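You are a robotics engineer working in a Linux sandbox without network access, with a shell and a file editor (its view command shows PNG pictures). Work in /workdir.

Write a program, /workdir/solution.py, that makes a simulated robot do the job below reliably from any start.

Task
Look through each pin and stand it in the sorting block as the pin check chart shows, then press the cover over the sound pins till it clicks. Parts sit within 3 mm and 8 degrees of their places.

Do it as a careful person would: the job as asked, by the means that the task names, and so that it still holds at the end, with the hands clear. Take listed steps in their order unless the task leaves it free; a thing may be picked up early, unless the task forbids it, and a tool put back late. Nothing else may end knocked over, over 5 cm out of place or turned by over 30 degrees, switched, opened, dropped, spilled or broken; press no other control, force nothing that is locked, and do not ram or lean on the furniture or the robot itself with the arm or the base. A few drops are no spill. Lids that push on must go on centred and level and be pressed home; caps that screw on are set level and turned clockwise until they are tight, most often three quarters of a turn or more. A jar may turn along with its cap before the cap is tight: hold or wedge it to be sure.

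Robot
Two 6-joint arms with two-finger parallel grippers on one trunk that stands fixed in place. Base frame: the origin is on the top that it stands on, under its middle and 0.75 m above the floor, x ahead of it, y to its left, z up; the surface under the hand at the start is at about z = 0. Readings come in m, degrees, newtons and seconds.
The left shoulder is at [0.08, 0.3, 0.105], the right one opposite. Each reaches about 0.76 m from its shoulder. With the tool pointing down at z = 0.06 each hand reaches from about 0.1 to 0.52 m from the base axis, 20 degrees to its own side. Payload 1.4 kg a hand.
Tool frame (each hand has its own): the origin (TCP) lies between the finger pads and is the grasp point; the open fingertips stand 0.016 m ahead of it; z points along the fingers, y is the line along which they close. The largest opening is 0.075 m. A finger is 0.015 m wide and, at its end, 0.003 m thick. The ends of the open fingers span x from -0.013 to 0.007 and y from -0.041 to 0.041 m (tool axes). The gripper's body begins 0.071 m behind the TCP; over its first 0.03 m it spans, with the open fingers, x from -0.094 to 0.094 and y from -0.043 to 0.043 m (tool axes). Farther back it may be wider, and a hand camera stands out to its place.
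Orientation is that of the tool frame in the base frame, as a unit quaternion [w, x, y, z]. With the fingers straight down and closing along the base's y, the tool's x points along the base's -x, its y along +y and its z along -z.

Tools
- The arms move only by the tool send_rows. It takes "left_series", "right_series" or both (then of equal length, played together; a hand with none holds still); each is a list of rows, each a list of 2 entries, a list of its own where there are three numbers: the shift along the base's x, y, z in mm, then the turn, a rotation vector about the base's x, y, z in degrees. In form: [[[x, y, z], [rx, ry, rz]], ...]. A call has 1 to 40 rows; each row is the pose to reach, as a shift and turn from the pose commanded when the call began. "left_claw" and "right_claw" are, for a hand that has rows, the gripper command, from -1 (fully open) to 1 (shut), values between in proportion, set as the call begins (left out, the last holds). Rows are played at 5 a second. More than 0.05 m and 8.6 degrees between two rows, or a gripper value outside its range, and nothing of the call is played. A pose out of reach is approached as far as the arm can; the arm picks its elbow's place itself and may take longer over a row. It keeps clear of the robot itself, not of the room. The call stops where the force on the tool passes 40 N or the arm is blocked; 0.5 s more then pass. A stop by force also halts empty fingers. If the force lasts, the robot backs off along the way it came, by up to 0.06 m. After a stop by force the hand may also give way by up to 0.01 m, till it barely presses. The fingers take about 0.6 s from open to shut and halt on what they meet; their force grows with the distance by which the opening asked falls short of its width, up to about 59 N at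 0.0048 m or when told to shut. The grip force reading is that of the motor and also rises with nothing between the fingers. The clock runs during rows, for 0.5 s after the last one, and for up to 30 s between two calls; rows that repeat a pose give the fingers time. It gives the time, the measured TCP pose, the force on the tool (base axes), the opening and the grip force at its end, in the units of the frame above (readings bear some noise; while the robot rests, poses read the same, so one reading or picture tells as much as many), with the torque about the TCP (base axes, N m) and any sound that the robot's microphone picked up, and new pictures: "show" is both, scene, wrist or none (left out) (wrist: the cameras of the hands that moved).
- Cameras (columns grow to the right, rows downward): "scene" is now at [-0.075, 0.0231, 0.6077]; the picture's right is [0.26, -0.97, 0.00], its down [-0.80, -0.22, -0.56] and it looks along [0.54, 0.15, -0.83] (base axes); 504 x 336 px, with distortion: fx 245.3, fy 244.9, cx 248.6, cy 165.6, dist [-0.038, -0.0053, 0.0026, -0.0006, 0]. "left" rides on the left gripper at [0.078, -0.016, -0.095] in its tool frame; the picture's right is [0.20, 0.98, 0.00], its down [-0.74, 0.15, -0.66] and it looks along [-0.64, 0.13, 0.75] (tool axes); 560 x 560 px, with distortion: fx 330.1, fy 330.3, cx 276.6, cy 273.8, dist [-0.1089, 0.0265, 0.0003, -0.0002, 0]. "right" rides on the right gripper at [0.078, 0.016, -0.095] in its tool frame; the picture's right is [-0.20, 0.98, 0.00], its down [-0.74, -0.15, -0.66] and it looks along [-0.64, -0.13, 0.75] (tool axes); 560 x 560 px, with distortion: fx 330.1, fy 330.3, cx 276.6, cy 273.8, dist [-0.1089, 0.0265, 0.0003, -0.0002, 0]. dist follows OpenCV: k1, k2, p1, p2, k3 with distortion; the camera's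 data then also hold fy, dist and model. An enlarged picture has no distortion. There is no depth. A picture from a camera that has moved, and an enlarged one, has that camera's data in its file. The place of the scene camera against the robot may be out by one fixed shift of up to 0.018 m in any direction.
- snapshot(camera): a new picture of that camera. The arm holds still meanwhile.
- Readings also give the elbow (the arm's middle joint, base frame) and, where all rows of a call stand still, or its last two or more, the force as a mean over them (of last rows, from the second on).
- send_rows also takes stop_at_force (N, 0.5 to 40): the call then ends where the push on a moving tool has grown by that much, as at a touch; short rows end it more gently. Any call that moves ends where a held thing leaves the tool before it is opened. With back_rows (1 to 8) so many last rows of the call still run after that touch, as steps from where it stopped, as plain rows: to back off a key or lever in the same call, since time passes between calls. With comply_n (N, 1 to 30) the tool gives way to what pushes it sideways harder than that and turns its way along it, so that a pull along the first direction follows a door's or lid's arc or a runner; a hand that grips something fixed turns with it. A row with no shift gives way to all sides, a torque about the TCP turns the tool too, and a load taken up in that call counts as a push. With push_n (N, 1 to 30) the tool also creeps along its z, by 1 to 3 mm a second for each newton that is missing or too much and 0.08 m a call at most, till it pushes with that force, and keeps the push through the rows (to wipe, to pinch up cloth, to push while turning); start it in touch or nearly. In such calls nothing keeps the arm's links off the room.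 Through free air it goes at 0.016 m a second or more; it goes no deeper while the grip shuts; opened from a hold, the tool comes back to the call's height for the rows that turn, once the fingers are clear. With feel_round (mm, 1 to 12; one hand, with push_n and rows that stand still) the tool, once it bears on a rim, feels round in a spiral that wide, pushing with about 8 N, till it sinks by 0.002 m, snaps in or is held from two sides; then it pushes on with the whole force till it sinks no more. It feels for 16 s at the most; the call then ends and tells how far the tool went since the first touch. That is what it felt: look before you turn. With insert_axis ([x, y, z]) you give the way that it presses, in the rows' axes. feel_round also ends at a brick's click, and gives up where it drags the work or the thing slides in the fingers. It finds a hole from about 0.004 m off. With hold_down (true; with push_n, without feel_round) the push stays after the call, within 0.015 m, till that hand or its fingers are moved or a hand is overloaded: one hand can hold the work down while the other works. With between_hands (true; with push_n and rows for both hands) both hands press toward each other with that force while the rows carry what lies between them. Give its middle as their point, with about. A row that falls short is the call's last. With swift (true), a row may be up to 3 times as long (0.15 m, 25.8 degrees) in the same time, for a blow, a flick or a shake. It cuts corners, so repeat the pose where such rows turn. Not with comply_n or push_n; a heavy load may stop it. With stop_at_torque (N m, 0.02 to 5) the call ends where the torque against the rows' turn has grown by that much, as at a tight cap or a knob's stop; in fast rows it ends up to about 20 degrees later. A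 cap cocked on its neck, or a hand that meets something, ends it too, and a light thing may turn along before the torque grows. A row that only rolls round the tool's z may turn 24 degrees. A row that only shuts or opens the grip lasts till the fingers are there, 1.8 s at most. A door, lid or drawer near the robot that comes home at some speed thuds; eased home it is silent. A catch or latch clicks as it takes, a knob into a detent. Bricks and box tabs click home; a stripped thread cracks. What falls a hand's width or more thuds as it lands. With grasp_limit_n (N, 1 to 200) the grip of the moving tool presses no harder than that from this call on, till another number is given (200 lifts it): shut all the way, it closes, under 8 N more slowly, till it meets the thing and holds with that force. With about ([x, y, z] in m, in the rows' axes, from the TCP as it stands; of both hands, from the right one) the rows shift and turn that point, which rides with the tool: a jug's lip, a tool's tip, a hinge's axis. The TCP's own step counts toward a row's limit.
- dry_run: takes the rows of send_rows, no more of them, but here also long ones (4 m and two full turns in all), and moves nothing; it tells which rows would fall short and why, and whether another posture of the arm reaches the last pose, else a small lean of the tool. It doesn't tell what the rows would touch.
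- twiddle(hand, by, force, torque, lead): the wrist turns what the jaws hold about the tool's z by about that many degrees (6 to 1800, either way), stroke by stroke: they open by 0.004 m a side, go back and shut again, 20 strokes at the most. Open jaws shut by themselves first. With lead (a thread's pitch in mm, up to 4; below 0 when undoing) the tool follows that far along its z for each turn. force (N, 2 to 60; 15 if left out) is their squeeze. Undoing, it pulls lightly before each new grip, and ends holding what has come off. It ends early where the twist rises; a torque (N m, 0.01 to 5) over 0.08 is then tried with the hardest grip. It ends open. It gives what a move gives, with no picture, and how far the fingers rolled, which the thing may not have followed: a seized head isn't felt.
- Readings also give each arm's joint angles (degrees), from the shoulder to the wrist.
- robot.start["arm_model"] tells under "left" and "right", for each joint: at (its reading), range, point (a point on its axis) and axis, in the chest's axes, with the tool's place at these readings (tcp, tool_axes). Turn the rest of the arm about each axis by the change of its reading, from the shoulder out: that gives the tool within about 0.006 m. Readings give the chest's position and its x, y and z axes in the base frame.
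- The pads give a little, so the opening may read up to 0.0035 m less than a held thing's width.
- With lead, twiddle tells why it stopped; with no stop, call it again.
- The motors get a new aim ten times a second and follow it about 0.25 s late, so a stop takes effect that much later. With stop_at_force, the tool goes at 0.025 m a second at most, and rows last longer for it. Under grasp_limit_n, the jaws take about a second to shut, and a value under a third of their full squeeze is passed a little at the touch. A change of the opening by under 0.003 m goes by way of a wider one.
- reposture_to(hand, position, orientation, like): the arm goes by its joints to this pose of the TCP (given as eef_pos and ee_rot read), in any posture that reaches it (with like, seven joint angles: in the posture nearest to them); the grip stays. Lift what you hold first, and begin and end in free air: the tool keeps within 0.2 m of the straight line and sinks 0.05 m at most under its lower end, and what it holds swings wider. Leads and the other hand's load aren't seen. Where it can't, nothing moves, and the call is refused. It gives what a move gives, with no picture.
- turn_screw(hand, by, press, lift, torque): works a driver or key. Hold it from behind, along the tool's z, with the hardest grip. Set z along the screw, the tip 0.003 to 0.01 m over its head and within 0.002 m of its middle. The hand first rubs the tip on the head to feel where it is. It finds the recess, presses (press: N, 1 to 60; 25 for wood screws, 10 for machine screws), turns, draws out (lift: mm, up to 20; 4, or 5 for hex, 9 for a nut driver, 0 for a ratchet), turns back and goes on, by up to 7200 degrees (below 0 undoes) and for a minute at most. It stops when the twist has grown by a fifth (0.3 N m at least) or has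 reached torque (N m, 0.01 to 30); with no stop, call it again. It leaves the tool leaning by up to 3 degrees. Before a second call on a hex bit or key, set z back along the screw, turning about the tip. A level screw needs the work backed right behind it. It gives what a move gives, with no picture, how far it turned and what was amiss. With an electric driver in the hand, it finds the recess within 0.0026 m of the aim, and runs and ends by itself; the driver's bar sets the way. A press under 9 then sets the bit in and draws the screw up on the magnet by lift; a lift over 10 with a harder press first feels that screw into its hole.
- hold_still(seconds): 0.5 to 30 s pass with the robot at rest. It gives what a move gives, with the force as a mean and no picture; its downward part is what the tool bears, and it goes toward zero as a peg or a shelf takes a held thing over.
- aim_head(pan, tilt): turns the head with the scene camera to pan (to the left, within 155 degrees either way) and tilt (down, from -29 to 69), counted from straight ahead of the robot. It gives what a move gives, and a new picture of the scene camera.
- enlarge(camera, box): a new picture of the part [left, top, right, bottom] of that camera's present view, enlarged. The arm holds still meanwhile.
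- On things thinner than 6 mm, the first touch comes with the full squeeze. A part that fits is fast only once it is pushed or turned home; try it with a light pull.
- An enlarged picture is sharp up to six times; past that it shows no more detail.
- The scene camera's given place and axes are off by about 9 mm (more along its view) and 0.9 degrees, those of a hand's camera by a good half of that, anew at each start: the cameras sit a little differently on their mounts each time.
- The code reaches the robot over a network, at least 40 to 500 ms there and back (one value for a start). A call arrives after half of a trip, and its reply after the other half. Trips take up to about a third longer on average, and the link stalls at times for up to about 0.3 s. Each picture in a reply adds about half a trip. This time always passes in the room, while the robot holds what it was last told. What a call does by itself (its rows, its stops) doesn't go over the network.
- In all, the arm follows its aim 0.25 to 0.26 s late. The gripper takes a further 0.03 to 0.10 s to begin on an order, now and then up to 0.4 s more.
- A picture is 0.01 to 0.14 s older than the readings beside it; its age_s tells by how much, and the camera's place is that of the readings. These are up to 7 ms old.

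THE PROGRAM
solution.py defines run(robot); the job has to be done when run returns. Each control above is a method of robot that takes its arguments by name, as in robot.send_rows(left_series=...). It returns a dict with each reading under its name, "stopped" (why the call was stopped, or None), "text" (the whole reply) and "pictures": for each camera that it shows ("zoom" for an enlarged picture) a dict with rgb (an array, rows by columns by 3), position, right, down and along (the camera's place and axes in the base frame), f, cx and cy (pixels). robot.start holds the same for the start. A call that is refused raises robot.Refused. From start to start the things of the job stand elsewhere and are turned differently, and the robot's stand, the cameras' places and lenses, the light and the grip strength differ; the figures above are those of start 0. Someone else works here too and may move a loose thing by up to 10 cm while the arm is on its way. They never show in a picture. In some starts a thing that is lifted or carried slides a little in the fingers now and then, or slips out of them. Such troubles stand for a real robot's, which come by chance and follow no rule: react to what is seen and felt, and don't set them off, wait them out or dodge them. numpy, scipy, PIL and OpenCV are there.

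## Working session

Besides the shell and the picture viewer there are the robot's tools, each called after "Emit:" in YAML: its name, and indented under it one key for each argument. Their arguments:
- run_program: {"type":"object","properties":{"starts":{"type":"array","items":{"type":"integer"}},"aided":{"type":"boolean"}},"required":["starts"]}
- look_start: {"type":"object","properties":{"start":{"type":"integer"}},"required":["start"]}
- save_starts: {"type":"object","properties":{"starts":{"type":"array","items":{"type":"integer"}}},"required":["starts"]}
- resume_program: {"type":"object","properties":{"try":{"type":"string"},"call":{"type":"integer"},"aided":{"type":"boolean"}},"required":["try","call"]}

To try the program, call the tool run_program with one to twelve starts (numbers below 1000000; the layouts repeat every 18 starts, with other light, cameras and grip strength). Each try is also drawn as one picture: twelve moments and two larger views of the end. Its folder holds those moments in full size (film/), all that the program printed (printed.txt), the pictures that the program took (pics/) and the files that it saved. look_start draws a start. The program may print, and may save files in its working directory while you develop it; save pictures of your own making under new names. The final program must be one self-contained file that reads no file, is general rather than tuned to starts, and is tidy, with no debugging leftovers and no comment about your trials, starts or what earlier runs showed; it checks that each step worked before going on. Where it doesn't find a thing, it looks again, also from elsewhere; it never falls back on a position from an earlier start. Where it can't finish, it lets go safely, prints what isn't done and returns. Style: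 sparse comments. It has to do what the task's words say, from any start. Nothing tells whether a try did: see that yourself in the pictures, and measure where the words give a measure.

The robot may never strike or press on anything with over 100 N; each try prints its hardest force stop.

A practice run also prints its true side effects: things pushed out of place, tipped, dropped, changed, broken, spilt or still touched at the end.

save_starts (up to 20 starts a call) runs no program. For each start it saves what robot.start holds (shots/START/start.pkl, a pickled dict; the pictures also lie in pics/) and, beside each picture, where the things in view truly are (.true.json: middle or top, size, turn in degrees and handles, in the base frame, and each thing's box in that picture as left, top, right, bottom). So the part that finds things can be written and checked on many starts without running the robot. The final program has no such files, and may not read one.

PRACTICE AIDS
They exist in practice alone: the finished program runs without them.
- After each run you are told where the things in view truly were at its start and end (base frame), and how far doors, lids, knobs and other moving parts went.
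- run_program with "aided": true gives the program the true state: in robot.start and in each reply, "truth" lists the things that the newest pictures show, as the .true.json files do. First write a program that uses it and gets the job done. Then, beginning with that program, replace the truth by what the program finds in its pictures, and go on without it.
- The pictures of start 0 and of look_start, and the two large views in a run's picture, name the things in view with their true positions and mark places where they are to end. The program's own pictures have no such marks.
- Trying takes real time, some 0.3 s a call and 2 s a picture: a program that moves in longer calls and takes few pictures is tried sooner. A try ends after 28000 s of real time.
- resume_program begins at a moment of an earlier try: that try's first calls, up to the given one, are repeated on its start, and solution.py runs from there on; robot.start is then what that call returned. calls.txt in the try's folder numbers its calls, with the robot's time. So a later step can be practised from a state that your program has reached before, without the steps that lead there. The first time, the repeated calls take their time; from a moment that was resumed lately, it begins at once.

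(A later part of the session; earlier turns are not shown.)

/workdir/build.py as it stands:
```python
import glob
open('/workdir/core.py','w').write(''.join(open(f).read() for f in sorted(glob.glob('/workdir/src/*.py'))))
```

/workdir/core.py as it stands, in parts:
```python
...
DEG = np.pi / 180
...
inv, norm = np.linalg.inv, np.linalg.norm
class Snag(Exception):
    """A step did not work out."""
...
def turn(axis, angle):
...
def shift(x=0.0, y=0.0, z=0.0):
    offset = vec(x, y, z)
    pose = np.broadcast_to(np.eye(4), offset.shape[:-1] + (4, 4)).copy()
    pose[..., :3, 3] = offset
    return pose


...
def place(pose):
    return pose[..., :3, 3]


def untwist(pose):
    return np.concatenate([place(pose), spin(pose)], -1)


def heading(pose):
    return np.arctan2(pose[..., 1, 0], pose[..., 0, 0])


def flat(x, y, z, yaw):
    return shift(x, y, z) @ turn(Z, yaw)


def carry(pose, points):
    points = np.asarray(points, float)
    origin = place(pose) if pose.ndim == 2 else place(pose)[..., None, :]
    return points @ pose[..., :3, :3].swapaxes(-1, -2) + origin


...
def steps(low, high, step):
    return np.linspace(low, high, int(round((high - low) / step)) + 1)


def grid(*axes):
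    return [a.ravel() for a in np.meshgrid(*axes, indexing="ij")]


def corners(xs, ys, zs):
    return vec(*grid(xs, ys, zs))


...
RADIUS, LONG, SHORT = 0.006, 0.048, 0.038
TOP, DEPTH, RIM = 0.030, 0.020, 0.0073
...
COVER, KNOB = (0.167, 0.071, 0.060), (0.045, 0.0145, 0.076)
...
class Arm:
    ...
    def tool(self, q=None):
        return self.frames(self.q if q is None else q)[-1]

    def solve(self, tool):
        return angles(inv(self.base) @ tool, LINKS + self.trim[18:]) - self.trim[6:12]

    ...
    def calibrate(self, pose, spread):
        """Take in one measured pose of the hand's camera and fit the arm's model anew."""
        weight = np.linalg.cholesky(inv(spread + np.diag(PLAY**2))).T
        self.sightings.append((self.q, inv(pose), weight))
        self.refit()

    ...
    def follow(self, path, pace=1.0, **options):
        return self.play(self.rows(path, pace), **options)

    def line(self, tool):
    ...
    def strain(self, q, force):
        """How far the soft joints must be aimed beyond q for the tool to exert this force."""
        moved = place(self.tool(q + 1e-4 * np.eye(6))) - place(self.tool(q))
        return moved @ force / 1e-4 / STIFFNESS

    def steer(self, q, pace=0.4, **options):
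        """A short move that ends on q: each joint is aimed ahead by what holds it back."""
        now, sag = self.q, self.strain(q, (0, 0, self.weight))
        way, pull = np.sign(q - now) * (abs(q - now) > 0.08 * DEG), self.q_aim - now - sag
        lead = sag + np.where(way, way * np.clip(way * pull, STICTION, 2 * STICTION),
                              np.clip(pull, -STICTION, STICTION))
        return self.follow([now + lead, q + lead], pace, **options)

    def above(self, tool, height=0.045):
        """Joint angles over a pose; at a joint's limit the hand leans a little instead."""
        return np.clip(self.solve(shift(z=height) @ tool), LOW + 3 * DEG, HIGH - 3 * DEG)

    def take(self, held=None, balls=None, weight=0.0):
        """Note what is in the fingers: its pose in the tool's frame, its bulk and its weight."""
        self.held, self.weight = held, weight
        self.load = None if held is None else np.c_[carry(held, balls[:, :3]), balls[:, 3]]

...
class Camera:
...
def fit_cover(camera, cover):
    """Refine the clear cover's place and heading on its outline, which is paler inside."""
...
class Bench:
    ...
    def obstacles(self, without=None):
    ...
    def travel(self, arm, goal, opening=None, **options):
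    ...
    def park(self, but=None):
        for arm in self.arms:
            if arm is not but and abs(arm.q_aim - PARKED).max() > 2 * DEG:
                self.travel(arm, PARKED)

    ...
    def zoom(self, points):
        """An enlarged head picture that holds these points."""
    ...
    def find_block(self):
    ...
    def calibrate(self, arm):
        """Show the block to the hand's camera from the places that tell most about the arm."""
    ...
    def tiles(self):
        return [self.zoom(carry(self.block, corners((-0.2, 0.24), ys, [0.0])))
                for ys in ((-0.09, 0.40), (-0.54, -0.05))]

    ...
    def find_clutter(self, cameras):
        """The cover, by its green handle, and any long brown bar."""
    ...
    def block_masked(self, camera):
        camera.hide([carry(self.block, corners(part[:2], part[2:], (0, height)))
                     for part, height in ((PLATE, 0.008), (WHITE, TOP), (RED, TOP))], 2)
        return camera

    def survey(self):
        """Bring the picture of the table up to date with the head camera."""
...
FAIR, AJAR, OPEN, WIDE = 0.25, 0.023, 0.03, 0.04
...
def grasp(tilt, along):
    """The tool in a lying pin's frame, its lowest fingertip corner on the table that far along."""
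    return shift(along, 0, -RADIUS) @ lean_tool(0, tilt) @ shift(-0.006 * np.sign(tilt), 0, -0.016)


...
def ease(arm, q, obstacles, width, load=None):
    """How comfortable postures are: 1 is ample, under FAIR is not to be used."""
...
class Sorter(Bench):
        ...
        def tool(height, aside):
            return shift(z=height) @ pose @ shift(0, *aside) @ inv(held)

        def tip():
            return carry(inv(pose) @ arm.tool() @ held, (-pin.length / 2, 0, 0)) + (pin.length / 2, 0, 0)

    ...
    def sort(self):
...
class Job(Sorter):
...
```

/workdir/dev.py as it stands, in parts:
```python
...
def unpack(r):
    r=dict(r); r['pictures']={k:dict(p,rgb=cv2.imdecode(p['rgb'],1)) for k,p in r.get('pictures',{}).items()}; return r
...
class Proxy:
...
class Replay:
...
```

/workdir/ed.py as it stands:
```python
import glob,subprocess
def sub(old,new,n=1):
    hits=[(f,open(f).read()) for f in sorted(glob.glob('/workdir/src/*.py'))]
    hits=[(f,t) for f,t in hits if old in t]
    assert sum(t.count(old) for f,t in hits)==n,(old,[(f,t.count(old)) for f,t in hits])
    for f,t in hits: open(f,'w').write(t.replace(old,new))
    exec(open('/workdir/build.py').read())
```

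View /workdir/tmp/a.png

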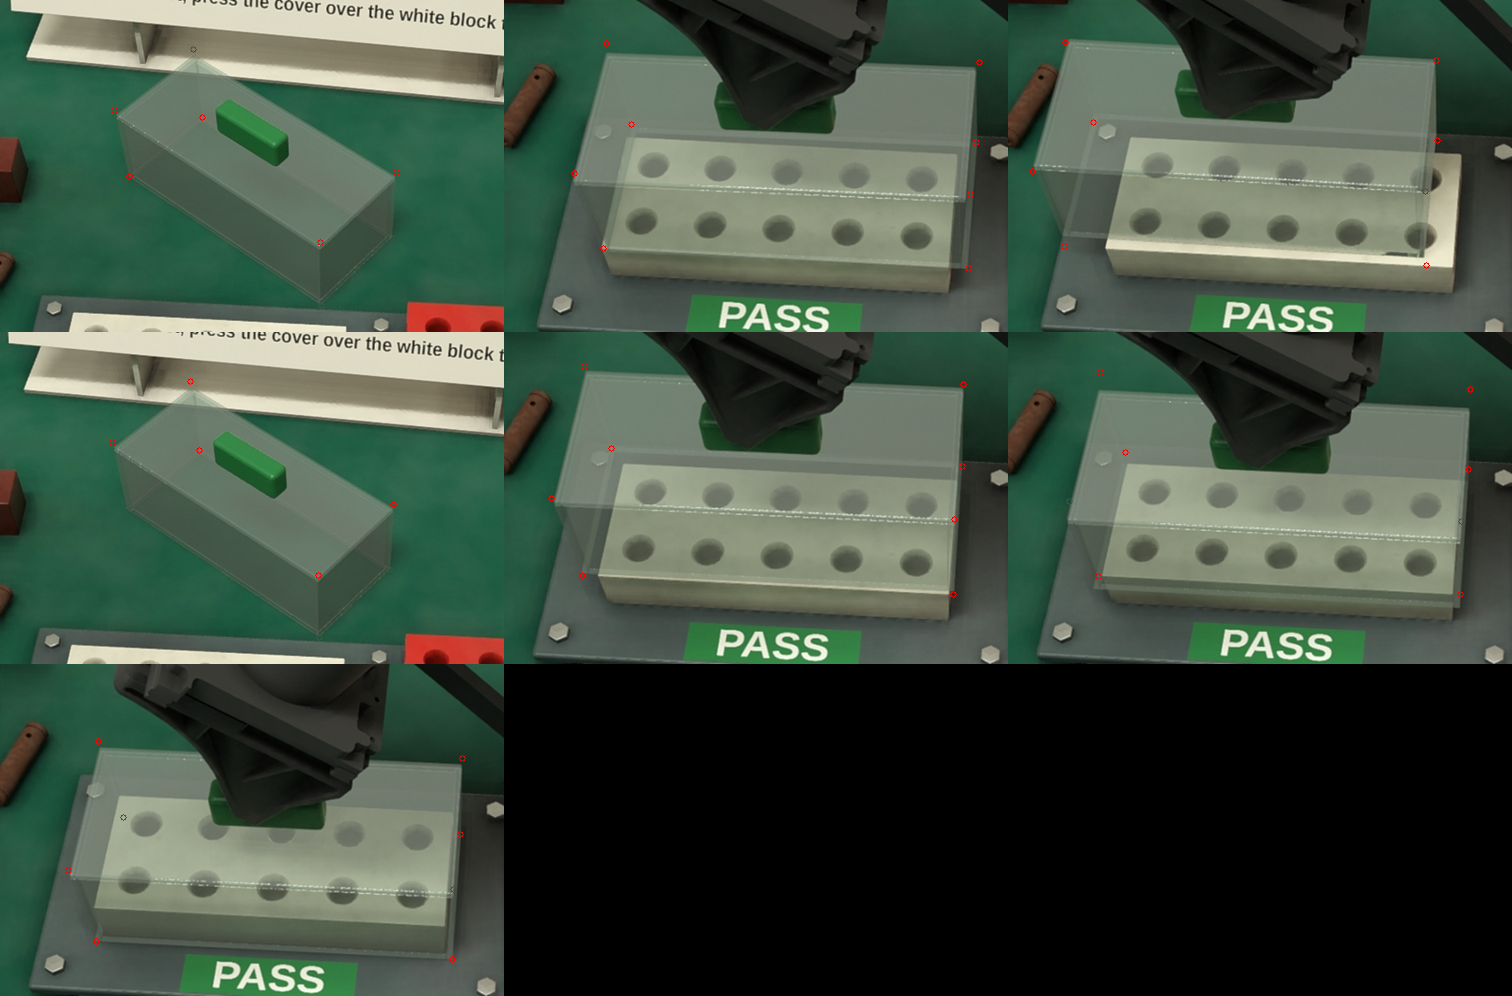

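```bash
cd /workdir; cat > tmp/a5.py <<'EOF'
import sys; sys.path.insert(0,'/workdir')
import dev,core,mont,glob
from core import *
np.set_printoptions(precision=1,suppress=True,linewidth=170)
D=[]
for run in ('012','013'):
    R=dev.Replay(run); j=Job(R); j.park(); j.find_block(); W=flat(.29,.115,0,0)@inv(j.block)
    for i,(n,a,who,r) in enumerate(R.L):
        if n=='enlarge' and i>6:
            c=Camera(dev.unpack(r)['pictures']['zoom'],j.head.pose); t=[t for t in r['truth'] if 'cover' in t['name']][0]
            if t['tilt']<2: D.append((c,inv(W)@flat(*t['centre'][:2],t['centre'][2]-.038,t['yaw']*DEG)))
for H in (.055,.056,.057,.058):
  for l,w in ((.167,.071),(.1665,.0705),(.166,.07)):
    core.COVER=(l,w,H); r=[fit_cover(c,P) for c,P in D]; print(H,l,np.array([s*100 for s,_ in r]),np.array([place(inv(P)@Q)[1]*1000 for (s,Q),(c,P) in zip(r,D)]))
EOF
python3 tmp/a5.py
```

```text
0.055 0.167 [77.8 26.1 80.6 42.8 45.  46.1] [-0.   1.3  0.1  1.3 -0.1 -0.2]
0.055 0.1665 [52.2 29.4 48.3 43.9 45.  46.1] [0.  1.5 0.1 1.5 0.1 0. ]
0.055 0.166 [48.3 26.7 43.9 49.4 53.3 50.6] [-0.2  2.7  0.1  1.8  0.4  0.3]
0.056 0.167 [89.4 29.4 88.9 56.7 69.4 71.7] [ 0.2  1.7  0.3  1.3 -0.  -0.1]
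0.056 0.1665 [83.9 34.4 87.8 46.7 51.7 57.2] [0.3 1.9 0.5 1.5 0.1 0. ]
0.056 0.166 [48.3 29.4 49.4 43.9 46.1 46.7] [0.4 2.3 0.5 1.8 0.4 0.2]
0.057 0.167 [70.3 41.2 68.1 68.7 56.  55.5] [ 0.4  1.5  0.5  1.3  0.  -0.1]
0.057 0.1665 [87.4 39.6 87.4 56.  57.7 68.1] [0.6 2.2 0.7 1.5 0.3 0.2]
0.057 0.166 [74.2 37.4 75.3 46.2 61.  60.4] [0.7 2.5 0.8 1.7 0.4 0.3]
0.058 0.167 [59.3 24.2 58.2 57.1 52.7 46.7] [ 0.3  2.5  0.5  1.4 -0.  -0.2]
0.058 0.1665 [55.5 45.6 55.5 71.4 54.9 57.1] [0.7 2.2 0.8 1.6 0.3 0.1]
0.058 0.166 [63.7 37.9 63.7 51.6 44.5 48.4] [1.  2.8 1.1 1.8 0.6 0.4]
```

```bash
cd /workdir; cat > src/80_cover.py <<'EOF'


# ---------------------------------------------------------------- the cover

SEAT, LIFT = 0.006, 0.07
COVER_BALLS = np.c_[corners(steps(-0.074, 0.074, 0.0148), steps(-0.026, 0.026, 0.013), [0.01]),
                    np.full(55, 0.01)]


class Job(Sorter):
    """Sorts the pins, then presses the cover over the white block."""

    def measure_cover(self, guess):
        camera = self.zoom(carry(guess, corners((-0.1, 0.1), (-0.05, 0.05), (0, KNOB[2]))))
        share, pose = fit_cover(camera, guess)
        return pose if share > 0.33 else None

    def cover_plan(self):
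        """An arm, its grasp on the handle, the opening for that, and the way round to set it."""
        yaw, tilt, end = grid([0, 180, 90, -90], steps(-23, 49, 4), [90, -90])
        grips = turn(Z, yaw * DEG) @ shift(z=COVER[2] + 0.003 + RADIUS) @ grasp(tilt * DEG, 0.003 * np.sign(tilt))
        goals, opening = self.block @ turn(Z, end * DEG), np.where(yaw % 180, 0.072, 0.045)
        cover, self.cover = self.cover, None
        obstacles, self.cover, plans = self.obstacles(), cover, []
        for arm in self.arms:
            merit = np.min([ease(arm, arm.solve(shift(z=z) @ pose @ grips), obstacles, 0.072)
                            for pose in (cover, goals) for z in (0, LIFT + 0.006)], 0)
            score = merit - 0.4 * (yaw % 180 > 0) - 0.004 * abs(tilt)
            plans += [(score[k], arm, grips[k], opening[k], goals[k]) for k in np.flatnonzero(merit > FAIR)]
        if not plans:
            raise Snag("the cover is out of reach")
        return max(plans, key=lambda plan: plan[0])[1:]

    def take_cover(self):
        self.find_clutter([self.block_masked(camera) for camera in self.tiles()])
        cover = None if self.cover is None else self.measure_cover(self.cover)
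        if cover is None:
            raise Snag("the cover was not found")
        self.cover = cover
        arm, grip, opening, goal = self.cover_plan()
        self.travel(arm, arm.above(cover @ grip, 0.04), opening=opening, look=True)
        cover = self.measure_cover(cover)
        if cover is None:
            raise Snag("the cover is not where it was seen")
        arm.steer(arm.solve(cover @ grip))
        arm.steer(arm.solve(cover @ grip), look=True)
        arm.grip(0)
        if abs(arm.width - (opening - 0.029)) > 0.006:
            arm.grip(opening)
            arm.steer(arm.above(cover @ grip))
            raise Snag("the fingers missed the cover's handle")
        arm.take(inv(arm.tool()) @ cover, COVER_BALLS, 1.3)
        self.cover = None
        arm.steer(arm.solve(shift(z=LIFT) @ cover @ inv(arm.held)), look=True)
        return arm, goal, opening

    def lower_cover(self, arm, goal):
        """Line the cover up over the block and let it down till it slips over."""
        def move(height, aside, pace=0.3):
            arm.steer(arm.solve(goal @ flat(*aside[:2], height, aside[2]) @ inv(arm.held)), pace)
            return inv(goal) @ arm.tool() @ arm.held

        def sight():
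            seen = self.measure_cover(arm.tool() @ arm.held)
            if seen is not None:
                arm.held = inv(arm.tool()) @ seen

        lifted = shift(z=LIFT) @ goal @ inv(arm.held)
        arm.follow(arm.line(lifted) + arm.strain(arm.q, (0, 0, arm.weight)), 0.6)
        move(LIFT, (0, 0, 0))
        sight()
        for aside in np.array([(0, 0, 0), (0, 0, 0), (0, 1, 0), (0, -1, 0), (1, 0, 0), (-1, 0, 0),
                               (0, 0, 1), (0, 0, -1), (0, 0, 0)]) * (0.002, 0.002, DEG):
            for _ in range(4):
                move(TOP + 0.005, aside)
                sight()
                error = untwist(inv(goal @ flat(*aside[:2], 0, aside[2])) @ arm.tool() @ arm.held)
                if norm(error[:2]) < 0.001 and abs(error[5]) < 0.5 * DEG:
                    break
            if place(move(TOP - 0.013, aside, 0.15))[2] < TOP - 0.006:
                move(SEAT, aside)
                return
        raise Snag("the cover does not slip over the block")

    def press_cover(self, arm):
        self.link.heard = ""
        for force in (6, 12, 18, 24, 30):
            q = arm.q
            arm.follow([q + arm.strain(q, (0, 0, -force))], 0.5, look=True)
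            if "snap" in self.link.heard or "click" in self.link.heard:
                break
        arm.follow([arm.q], 0.6)

    def close(self):
        arm, goal, opening = self.take_cover()
        self.lower_cover(arm, goal)
        self.press_cover(arm)
        arm.follow([arm.q])
        arm.grip(opening)
        arm.take()
        self.cover = shift(z=SEAT) @ goal
        arm.steer(arm.above(arm.tool()))
        self.park()
        print(inv(self.cover) @ self.measure_cover(self.cover))

    def work(self):
        self.park()
        self.find_block()
        self.survey()
        for arm in self.arms:
            self.calibrate(arm)
            self.park()
        self.sort()
        self.close()
EOF
python3 - <<'EOF'
from ed import sub
sub("COVER, KNOB = (0.167, 0.071, 0.060)","COVER, KNOB = (0.167, 0.071, 0.056)")
sub("KNOB[2] - 0.017, KNOB[2] - 0.006","KNOB[2] - 0.019, KNOB[2] - 0.003",2)
sub('''arm.steer(arm.solve(poses[0] @ turn(Y, pitch * DEG) @ turn(Z, yaw * DEG) @ inv(arm.held)), look=True)''','''arm.steer(arm.solve(poses[0] @ turn(Y, pitch * DEG) @ turn(Z, yaw * DEG) @ inv(arm.held)))''')
sub('''                arm.steer(arm.solve(tool(0.005, aside)), look=True)
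                if norm(tip()[1:] - aside) < 0.0007:''','''                arm.steer(arm.solve(tool(0.004, aside)), look=_ == 0)
                if norm(tip()[1:] - aside) < 0.0009:''')
sub("arm.steer(arm.solve(tool(-depth, aside)), 0.15, look=True)","arm.steer(arm.solve(tool(-depth, aside)), 0.15)")
sub("arm.steer(arm.solve(tool(0.036, aside)), look=True)","arm.steer(arm.solve(tool(0.036, aside)))")
sub("arm.grip(0, look=True)","arm.grip(0)")
EOF
cat > tmp/a6.py <<'EOF'
import sys; sys.path.insert(0,'/workdir')
import dev,core
from core import *
np.set_printoptions(precision=1,suppress=True,linewidth=170)
R=dev.Replay('013'); j=Job(R); j.park(); j.find_block(); W=flat(.29,.115,0,0)@inv(j.block)
j.find_clutter([j.block_masked(c) for c in j.tiles()]); print(place(W@j.cover)*1000,heading(W@j.cover)/DEG,len(j.bars)); print(j.cover_plan()[3])
EOF
python3 tmp/a6.py
cat > solution.py <<'EOF'
import os; os.environ['OMP_NUM_THREADS']='1'
import sys,time; sys.path.insert(0,'/workdir')
import dev,core
from core import *
def run(robot):
    cv2.setNumThreads(1); p=dev.Proxy(robot); core.print=lambda *a: print(p.n,*a)
    j=p.job=Job(p)
    try: j.work()
    except Snag as e: print(p.n,'END',e)
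    print('real',round(time.time()-p.t),'cpu',round(time.process_time()-p.c),'calls',p.n,list(j.filled))
EOF
```

```text
[437.7  99.4   0. ] 54.16352235365281 1
[[-0.  -1.   0.   0.3]
 [ 1.  -0.   0.   0.1]
 [ 0.   0.   1.   0. ]
 [ 0.   0.   0.   1. ]]
```

```bash
cd /workdir && ls && wc -l src/* && cat src/10_geom* src/20_arm*
```

```text
__pycache__
ana.py
build.py
core.py
dev.py
ed.py
lib0.py
mont.py
pics
pics.py
runs
shots
show.py
solution.py
src
start0
tmp
vis0.py
  105 src/10_geom.py
  252 src/20_arm.py
  187 src/30_cam.py
  135 src/40_find.py
   87 src/50_room.py
  251 src/60_job.py
  282 src/70_pins.py
  114 src/80_cover.py
 1413 total
"""Check clevis pins, stand them in the sorting block, and press the cover over the sound ones.

Lengths are in metres, angles in radians, poses are 4x4 matrices. The sorting block is the
reference for everything: the head and both arms are calibrated against it while the job runs.
"""
import itertools
from collections import namedtuple

import cv2
import numpy as np
from scipy.optimize import least_squares
from scipy.spatial.transform import Rotation

DEG = np.pi / 180
X, Y, Z = 0, 1, 2
inv, norm = np.linalg.inv, np.linalg.norm


class Snag(Exception):
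    """A step did not work out."""


# ---------------------------------------------------------------- geometry

def turn(axis, angle):
    angle = np.asarray(angle, float)
    pose = np.broadcast_to(np.eye(4), angle.shape + (4, 4)).copy()
    i, j = (axis + 1) % 3, (axis + 2) % 3
    pose[..., i, i] = pose[..., j, j] = np.cos(angle)
    pose[..., j, i], pose[..., i, j] = np.sin(angle), -np.sin(angle)
    return pose


def vec(*parts):
    return np.stack(np.broadcast_arrays(*parts), -1).astype(float)


def shift(x=0.0, y=0.0, z=0.0):
    offset = vec(x, y, z)
    pose = np.broadcast_to(np.eye(4), offset.shape[:-1] + (4, 4)).copy()
    pose[..., :3, 3] = offset
    return pose


def twist(six):
    pose = shift(*six[:3])
    pose[:3, :3] = Rotation.from_rotvec(six[3:]).as_matrix()
    return pose


def spin(pose):
    return Rotation.from_matrix(pose[..., :3, :3]).as_rotvec()


def place(pose):
    return pose[..., :3, 3]


def untwist(pose):
    return np.concatenate([place(pose), spin(pose)], -1)


def heading(pose):
    return np.arctan2(pose[..., 1, 0], pose[..., 0, 0])


def flat(x, y, z, yaw):
    return shift(x, y, z) @ turn(Z, yaw)


def carry(pose, points):
    points = np.asarray(points, float)
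    origin = place(pose) if pose.ndim == 2 else place(pose)[..., None, :]
    return points @ pose[..., :3, :3].swapaxes(-1, -2) + origin


def unit(v):
    return v / norm(v, axis=-1, keepdims=True)


def steps(low, high, step):
    return np.linspace(low, high, int(round((high - low) / step)) + 1)


def grid(*axes):
    return [a.ravel() for a in np.meshgrid(*axes, indexing="ij")]


def corners(xs, ys, zs):
    return vec(*grid(xs, ys, zs))


# ---------------------------------------------------------------- the parts

RADIUS, LONG, SHORT = 0.006, 0.048, 0.038
TOP, DEPTH, RIM = 0.030, 0.020, 0.0073
# In the block's frame: origin under the white block's middle, x away from the robot.
WHITE, RED = (-0.032, 0.032, -0.080, 0.080), (-0.052, 0.052, -0.2338, -0.1154)
PLATE = (-0.060, 0.060, -0.240, 0.112)
HOLES = [("sound", x, y) for x in (0.016, -0.016) for y in (0.064, 0.032, 0.0, -0.032, -0.064)]
HOLES += [(kind, x, y) for kind, x in (("blocked", 0.034), ("rusty", 0.0))
          for y in (-0.1334, -0.1656)]
HOLES += [("short", -0.034, -0.1334)]
MIDDLE = np.array([0.0, -0.07, TOP])
COVER, KNOB = (0.167, 0.071, 0.056), (0.045, 0.0145, 0.076)


# ---------------------------------------------------------------- arms

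LINKS = np.array([0.264, 0.245, 0.07395])
FLANGE = shift(0.16635, 0, -0.044) @ turn(Y, 90 * DEG)
DOWN = turn(Y, 180 * DEG)
LOW = np.array([-140, -88, -62, -88, -88, -118]) * DEG
HIGH = np.array([140, 118, 85, 88, 88, 118]) * DEG
PARKED = np.array([0, -40, 12, 20, 0, 0]) * DEG
# Spread of the calibration: foot pose, joint zeros, camera mount, link lengths.
TRIM = np.r_[0.015, 0.015, 0.005, np.array([0.6, 0.6, 1.5, 1.5, 2, 2, 3, 3, 5]) * DEG,
             [0.004] * 3, [0.6 * DEG] * 3, [0.002] * 3]
STIFFNESS = np.array([80, 80, 80, 10, 10, 10])
STICTION = np.array([0.1, 0.25, 0.25, 0.15, 0.2, 0.15]) * DEG
PLAY = np.r_[[0.0006] * 3, [0.15 * DEG] * 3]
FINGER = np.array([(0.006, 0.016), (-0.006, 0.016), (-0.032, -0.011), (-0.053, -0.030),
                   (-0.071, -0.041), (-0.091, -0.050), (-0.094, -0.071), (0.007, -0.071),
                   (0.007, -0.045), (0.007, -0.011)])


def frames(q, links=LINKS):
    """Shoulder, elbow, both wrist joints and the tool, seen from the arm's foot."""
    q = np.moveaxis(q, -1, 0)
    shoulder = turn(Z, q[0]) @ shift(0.02) @ turn(Y, q[1])
    elbow = shoulder @ shift(z=links[0]) @ turn(Y, q[2])
    pitch = elbow @ shift(links[1], 0, 0.06) @ turn(Y, q[3])
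    wrist = pitch @ shift(links[2]) @ turn(Z, q[4])
    return shoulder, elbow, pitch, wrist, wrist @ turn(X, q[5]) @ FLANGE


def angles(tool, links=LINKS):
    """Inverse of frames; NaN where the pose is out of reach."""
    wrist = tool @ inv(FLANGE)
    x, y, z = np.moveaxis(place(wrist), -1, 0)
    swing, out = np.arctan2(y, x), np.hypot(x, y)
    m = turn(Z, -swing) @ wrist
    pitch = np.arctan2(-m[..., 2, 0], m[..., 0, 0])
    r, z = out - 0.02 - links[2] * np.cos(pitch), z + links[2] * np.sin(pitch)
    upper, fore, span = links[0], np.hypot(links[1], 0.06), np.hypot(r, z)
    span = np.where((span < upper + fore) & (span > 0.05), span, np.nan)
    lean = np.arctan2(r, z) - np.arccos((upper**2 + span**2 - fore**2) / (2 * upper * span))
    bend = (np.pi / 2 + np.arctan2(0.06, links[1])
            - np.arccos((upper**2 + fore**2 - span**2) / (2 * upper * fore)))
    return vec(swing, lean, bend, (pitch - lean - bend + np.pi) % (2 * np.pi) - np.pi,
               np.arcsin(np.clip(m[..., 1, 0], -1, 1)), np.arctan2(-m[..., 1, 2], m[..., 1, 1]))


def slack(q):
    """Distance from the joint limits; also runs out as the wrist comes over the arm's foot."""
    lean, fore, pitch = np.moveaxis(np.cumsum(q[..., 1:4], -1), -1, 0)
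    out = 0.02 + LINKS @ np.array([np.sin(lean), np.cos(fore), np.cos(pitch)]).reshape(3, -1)
    out = out.reshape(lean.shape) + 0.06 * np.sin(fore)
    limits = np.minimum(q - LOW, HIGH - q).min(-1)
    return np.nan_to_num(np.minimum(limits, (out - 0.065) * 4), nan=-1.0)


def lean_tool(azimuth, tilt):
    """Fingers down, their tips swung toward the azimuth by the tilt."""
    return turn(Z, azimuth) @ turn(Y, -tilt) @ DOWN


def finger_points(profile, width, side):
    x, z = profile.T
    thick = np.interp(z, [-0.071, -0.045, -0.011, 0.016], [0.032, 0.030, 0.009, 0.003])
    return np.vstack([vec(x, side * (width / 2 + share * thick), z) for share in (0, 1)])


def hand_balls(width, side):
    """The hand as balls (x, y, z, radius) in the tool's frame."""
    outline = np.vstack([np.linspace(a, b, int(norm(b - a) / 0.008) + 1, endpoint=False)
                         for a, b in zip(FINGER, np.roll(FINGER, -1, 0))])
    skin = np.vstack([finger_points(outline, width, 1), finger_points(outline, width, -1),
                      corners(steps(-0.094, 0.007, 0.02), steps(-0.05, 0.05, 0.02), [-0.071]),
                      corners([-0.094, -0.044, 0.007], [-0.05, 0, 0.05], [-0.09])])
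    motor = [(-0.044, 0, z, 0.034) for z in (-0.11, -0.14, -0.17)] + [(-0.085, 0, -0.12, 0.025)]
    stalk = [(x, -side * x * 0.2, -0.13 + x * 0.2, 0.012) for x in (0.0, 0.02, 0.04, 0.06)]
    camera = [(0.089, -side * 0.018, -0.108, 0.019)]
    return np.vstack([np.c_[skin, np.zeros(len(skin))], motor, stalk, camera])


class Arm:
    def __init__(self, link, name):
        self.link, self.name, self.side = link, name, 1 if name == "left" else -1
        self.foot = shift(0.06, 0.3 * self.side, 0.105)
        self.aim = self.reading()
        self.mount = inv(self.aim) @ Camera(link.state["pictures"][name]).pose
        self.trim, self.sightings, self.touches = np.zeros(len(TRIM)), [], []
        self.take()

    def sense(self, what):
        return np.asarray(self.link.state[f"{self.name}_{what}"], float)

    def reading(self):
        pose = shift(*self.sense("eef_pos"))
        pose[:3, :3] = Rotation.from_quat(np.roll(self.sense("ee_rot"), -1)).as_matrix()
        return pose

    @property
    def width(self):
        return float(self.sense("gripper_width"))

    @property
    def q(self):
        return angles(inv(self.foot) @ self.reading())

    @property
    def q_aim(self):
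        return angles(inv(self.foot) @ self.aim)

    @property
    def base(self):
        return self.foot @ twist(self.trim[:6])

    def frames(self, q, trim=None):
        trim = self.trim if trim is None else trim
        base = self.foot @ twist(trim[:6])
        return [base @ f for f in frames(q + trim[6:12], LINKS + trim[18:])]

    def tool(self, q=None):
        return self.frames(self.q if q is None else q)[-1]

    def solve(self, tool):
        return angles(inv(self.base) @ tool, LINKS + self.trim[18:]) - self.trim[6:12]

    @property
    def lens(self):
        return self.mount @ twist(self.trim[12:18])

    def eye(self, q, trim=None):
        trim = self.trim if trim is None else trim
        return self.frames(q, trim)[-1] @ self.mount @ twist(trim[12:18])

    def calibrate(self, pose, spread):
        """Take in one measured pose of the hand's camera and fit the arm's model anew."""
        weight = np.linalg.cholesky(inv(spread + np.diag(PLAY**2))).T
        self.sightings.append((self.q, inv(pose), weight))
        self.refit()

    def refit(self):
        q, back, weights = map(np.array, zip(*self.sightings))
        touches = np.reshape(self.touches, (-1, 6))

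        def misfit(scaled):
            error = (weights @ untwist(back @ self.eye(q, scaled * TRIM))[..., None]).ravel()
            tips = carry(self.frames(touches, scaled * TRIM)[-1], vec([-0.006, 0.006], 0, 0.016))
            error = np.r_[error, tips[..., 2].min(1) / 0.0012]
            return np.r_[error / (1 + (error / 3)**2)**0.25, scaled]

        self.trim = least_squares(misfit, self.trim / TRIM, method="lm").x * TRIM

    def view(self, picture):
        """The hand camera's picture, placed in the room, with the hand itself masked."""
        camera = Camera(picture, self.lens)
        pieces = [corners([-0.094, 0.012], [-0.056, 0.056], [-0.066, -0.09])]
        for side, rows in itertools.product((1, -1), ([0, 1, 2, 9], [2, 3, 4, 5, 6, 7, 8, 9])):
            pieces.append(finger_points(FINGER[rows], self.width, side))
        camera.hide(pieces, 4 if len(self.sightings) > 3 else 14)
        camera.pose = self.tool() @ self.lens
        return camera

    def rows(self, path, pace):
        """Reading poses along a path of joint angles, eased in and out."""
        path = np.vstack([self.q_aim, path])
        fine = np.vstack([np.linspace(a, b, 12, endpoint=False) for a, b in zip(path, path[1:])]
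                         + [path[-1]])
        poses = frames(fine)[-1]
        change = untwist(inv(poses[:-1]) @ poses[1:])
        cost = np.max([norm(change[:, :3], axis=1) / 0.04, norm(change[:, 3:], axis=1) / (7 * DEG),
                       abs(np.diff(fine, axis=0)).max(1) / (9 * DEG)], 0)
        cost = np.r_[0, np.cumsum(cost / pace + 1e-9)]
        share = np.cumsum(np.r_[0.5, np.ones(int(cost[-1])), 0.5, 0.2])
        q = vec(*[np.interp(share / share[-1] * cost[-1], cost, joint) for joint in fine.T])
        return self.foot @ frames(np.vstack([q, q[-1]]))[-1]

    def encode(self, poses):
        moves = (place(poses) - place(self.aim)) * 1000
        turns = spin(poses @ inv(self.aim)) / DEG
        return {f"{self.name}_series": np.stack([moves, turns], 1).tolist()}

    def play(self, poses, opening=None, look=False, **options):
        if opening is not None:
            options[f"{self.name}_claw"] = float(np.clip(1 - 2 * opening / 0.075, -1, 1))
        while len(poses):
            near = norm(spin(poses[:40] @ inv(self.aim)), axis=1) < 165 * DEG
            count = len(near) if near.all() else int(near.argmin())
            part, poses = poses[:count], poses[count:]
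            if look and not len(poses):
                options["show"] = "wrist"
            reply = self.link.call("send_rows", **self.encode(part), **options)
            self.aim = self.reading() if reply["stopped"] else part[-1]
            if reply["stopped"]:
                raise Snag(f"{self.name} arm stopped: {reply['stopped']}")
        return self.view(reply["pictures"][self.name]) if look else None

    def follow(self, path, pace=1.0, **options):
        return self.play(self.rows(path, pace), **options)

    def line(self, tool):
        start = self.tool(self.q_aim)
        swing = spin(inv(start) @ tool)
        poses = np.array([start @ twist(np.r_[0, 0, 0, swing * t]) for t in steps(0.125, 1, 0.125)])
        poses[:, :3, 3] = np.linspace(place(start), place(tool), 9)[1:]
        path = self.solve(poses)
        if slack(path).min() < 0:
            raise Snag(f"{self.name} arm is at the end of its reach")
        return path

    def slide(self, tool, pace=0.5, **options):
        return self.follow(self.line(tool), pace, **options)

    def strain(self, q, force):
        """How far the soft joints must be aimed beyond q for the tool to exert this force."""
        moved = place(self.tool(q + 1e-4 * np.eye(6))) - place(self.tool(q))
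        return moved @ force / 1e-4 / STIFFNESS

    def steer(self, q, pace=0.4, **options):
        """A short move that ends on q: each joint is aimed ahead by what holds it back."""
        now, sag = self.q, self.strain(q, (0, 0, self.weight))
        way, pull = np.sign(q - now) * (abs(q - now) > 0.08 * DEG), self.q_aim - now - sag
        lead = sag + np.where(way, way * np.clip(way * pull, STICTION, 2 * STICTION),
                              np.clip(pull, -STICTION, STICTION))
        return self.follow([now + lead, q + lead], pace, **options)

    def above(self, tool, height=0.045):
        """Joint angles over a pose; at a joint's limit the hand leans a little instead."""
        return np.clip(self.solve(shift(z=height) @ tool), LOW + 3 * DEG, HIGH - 3 * DEG)

    def take(self, held=None, balls=None, weight=0.0):
        """Note what is in the fingers: its pose in the tool's frame, its bulk and its weight."""
        self.held, self.weight = held, weight
        self.load = None if held is None else np.c_[carry(held, balls[:, :3]), balls[:, 3]]

    def grip(self, opening, **options):
        return self.play(np.array([self.aim] * 4), opening=opening, **options)


class Link:
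    """The robot, with its latest readings."""

    def __init__(self, robot):
        self.robot, self.state, self.heard = robot, robot.start, ""

    def call(self, control, **arguments):
        try:
            reply = getattr(self.robot, control)(**arguments)
        except self.robot.Refused as reason:
            raise Snag(f"{control} refused: {reason}") from None
        if "left_eef_pos" in reply:
            self.state = reply
            self.heard += reply["text"]
        return reply
```

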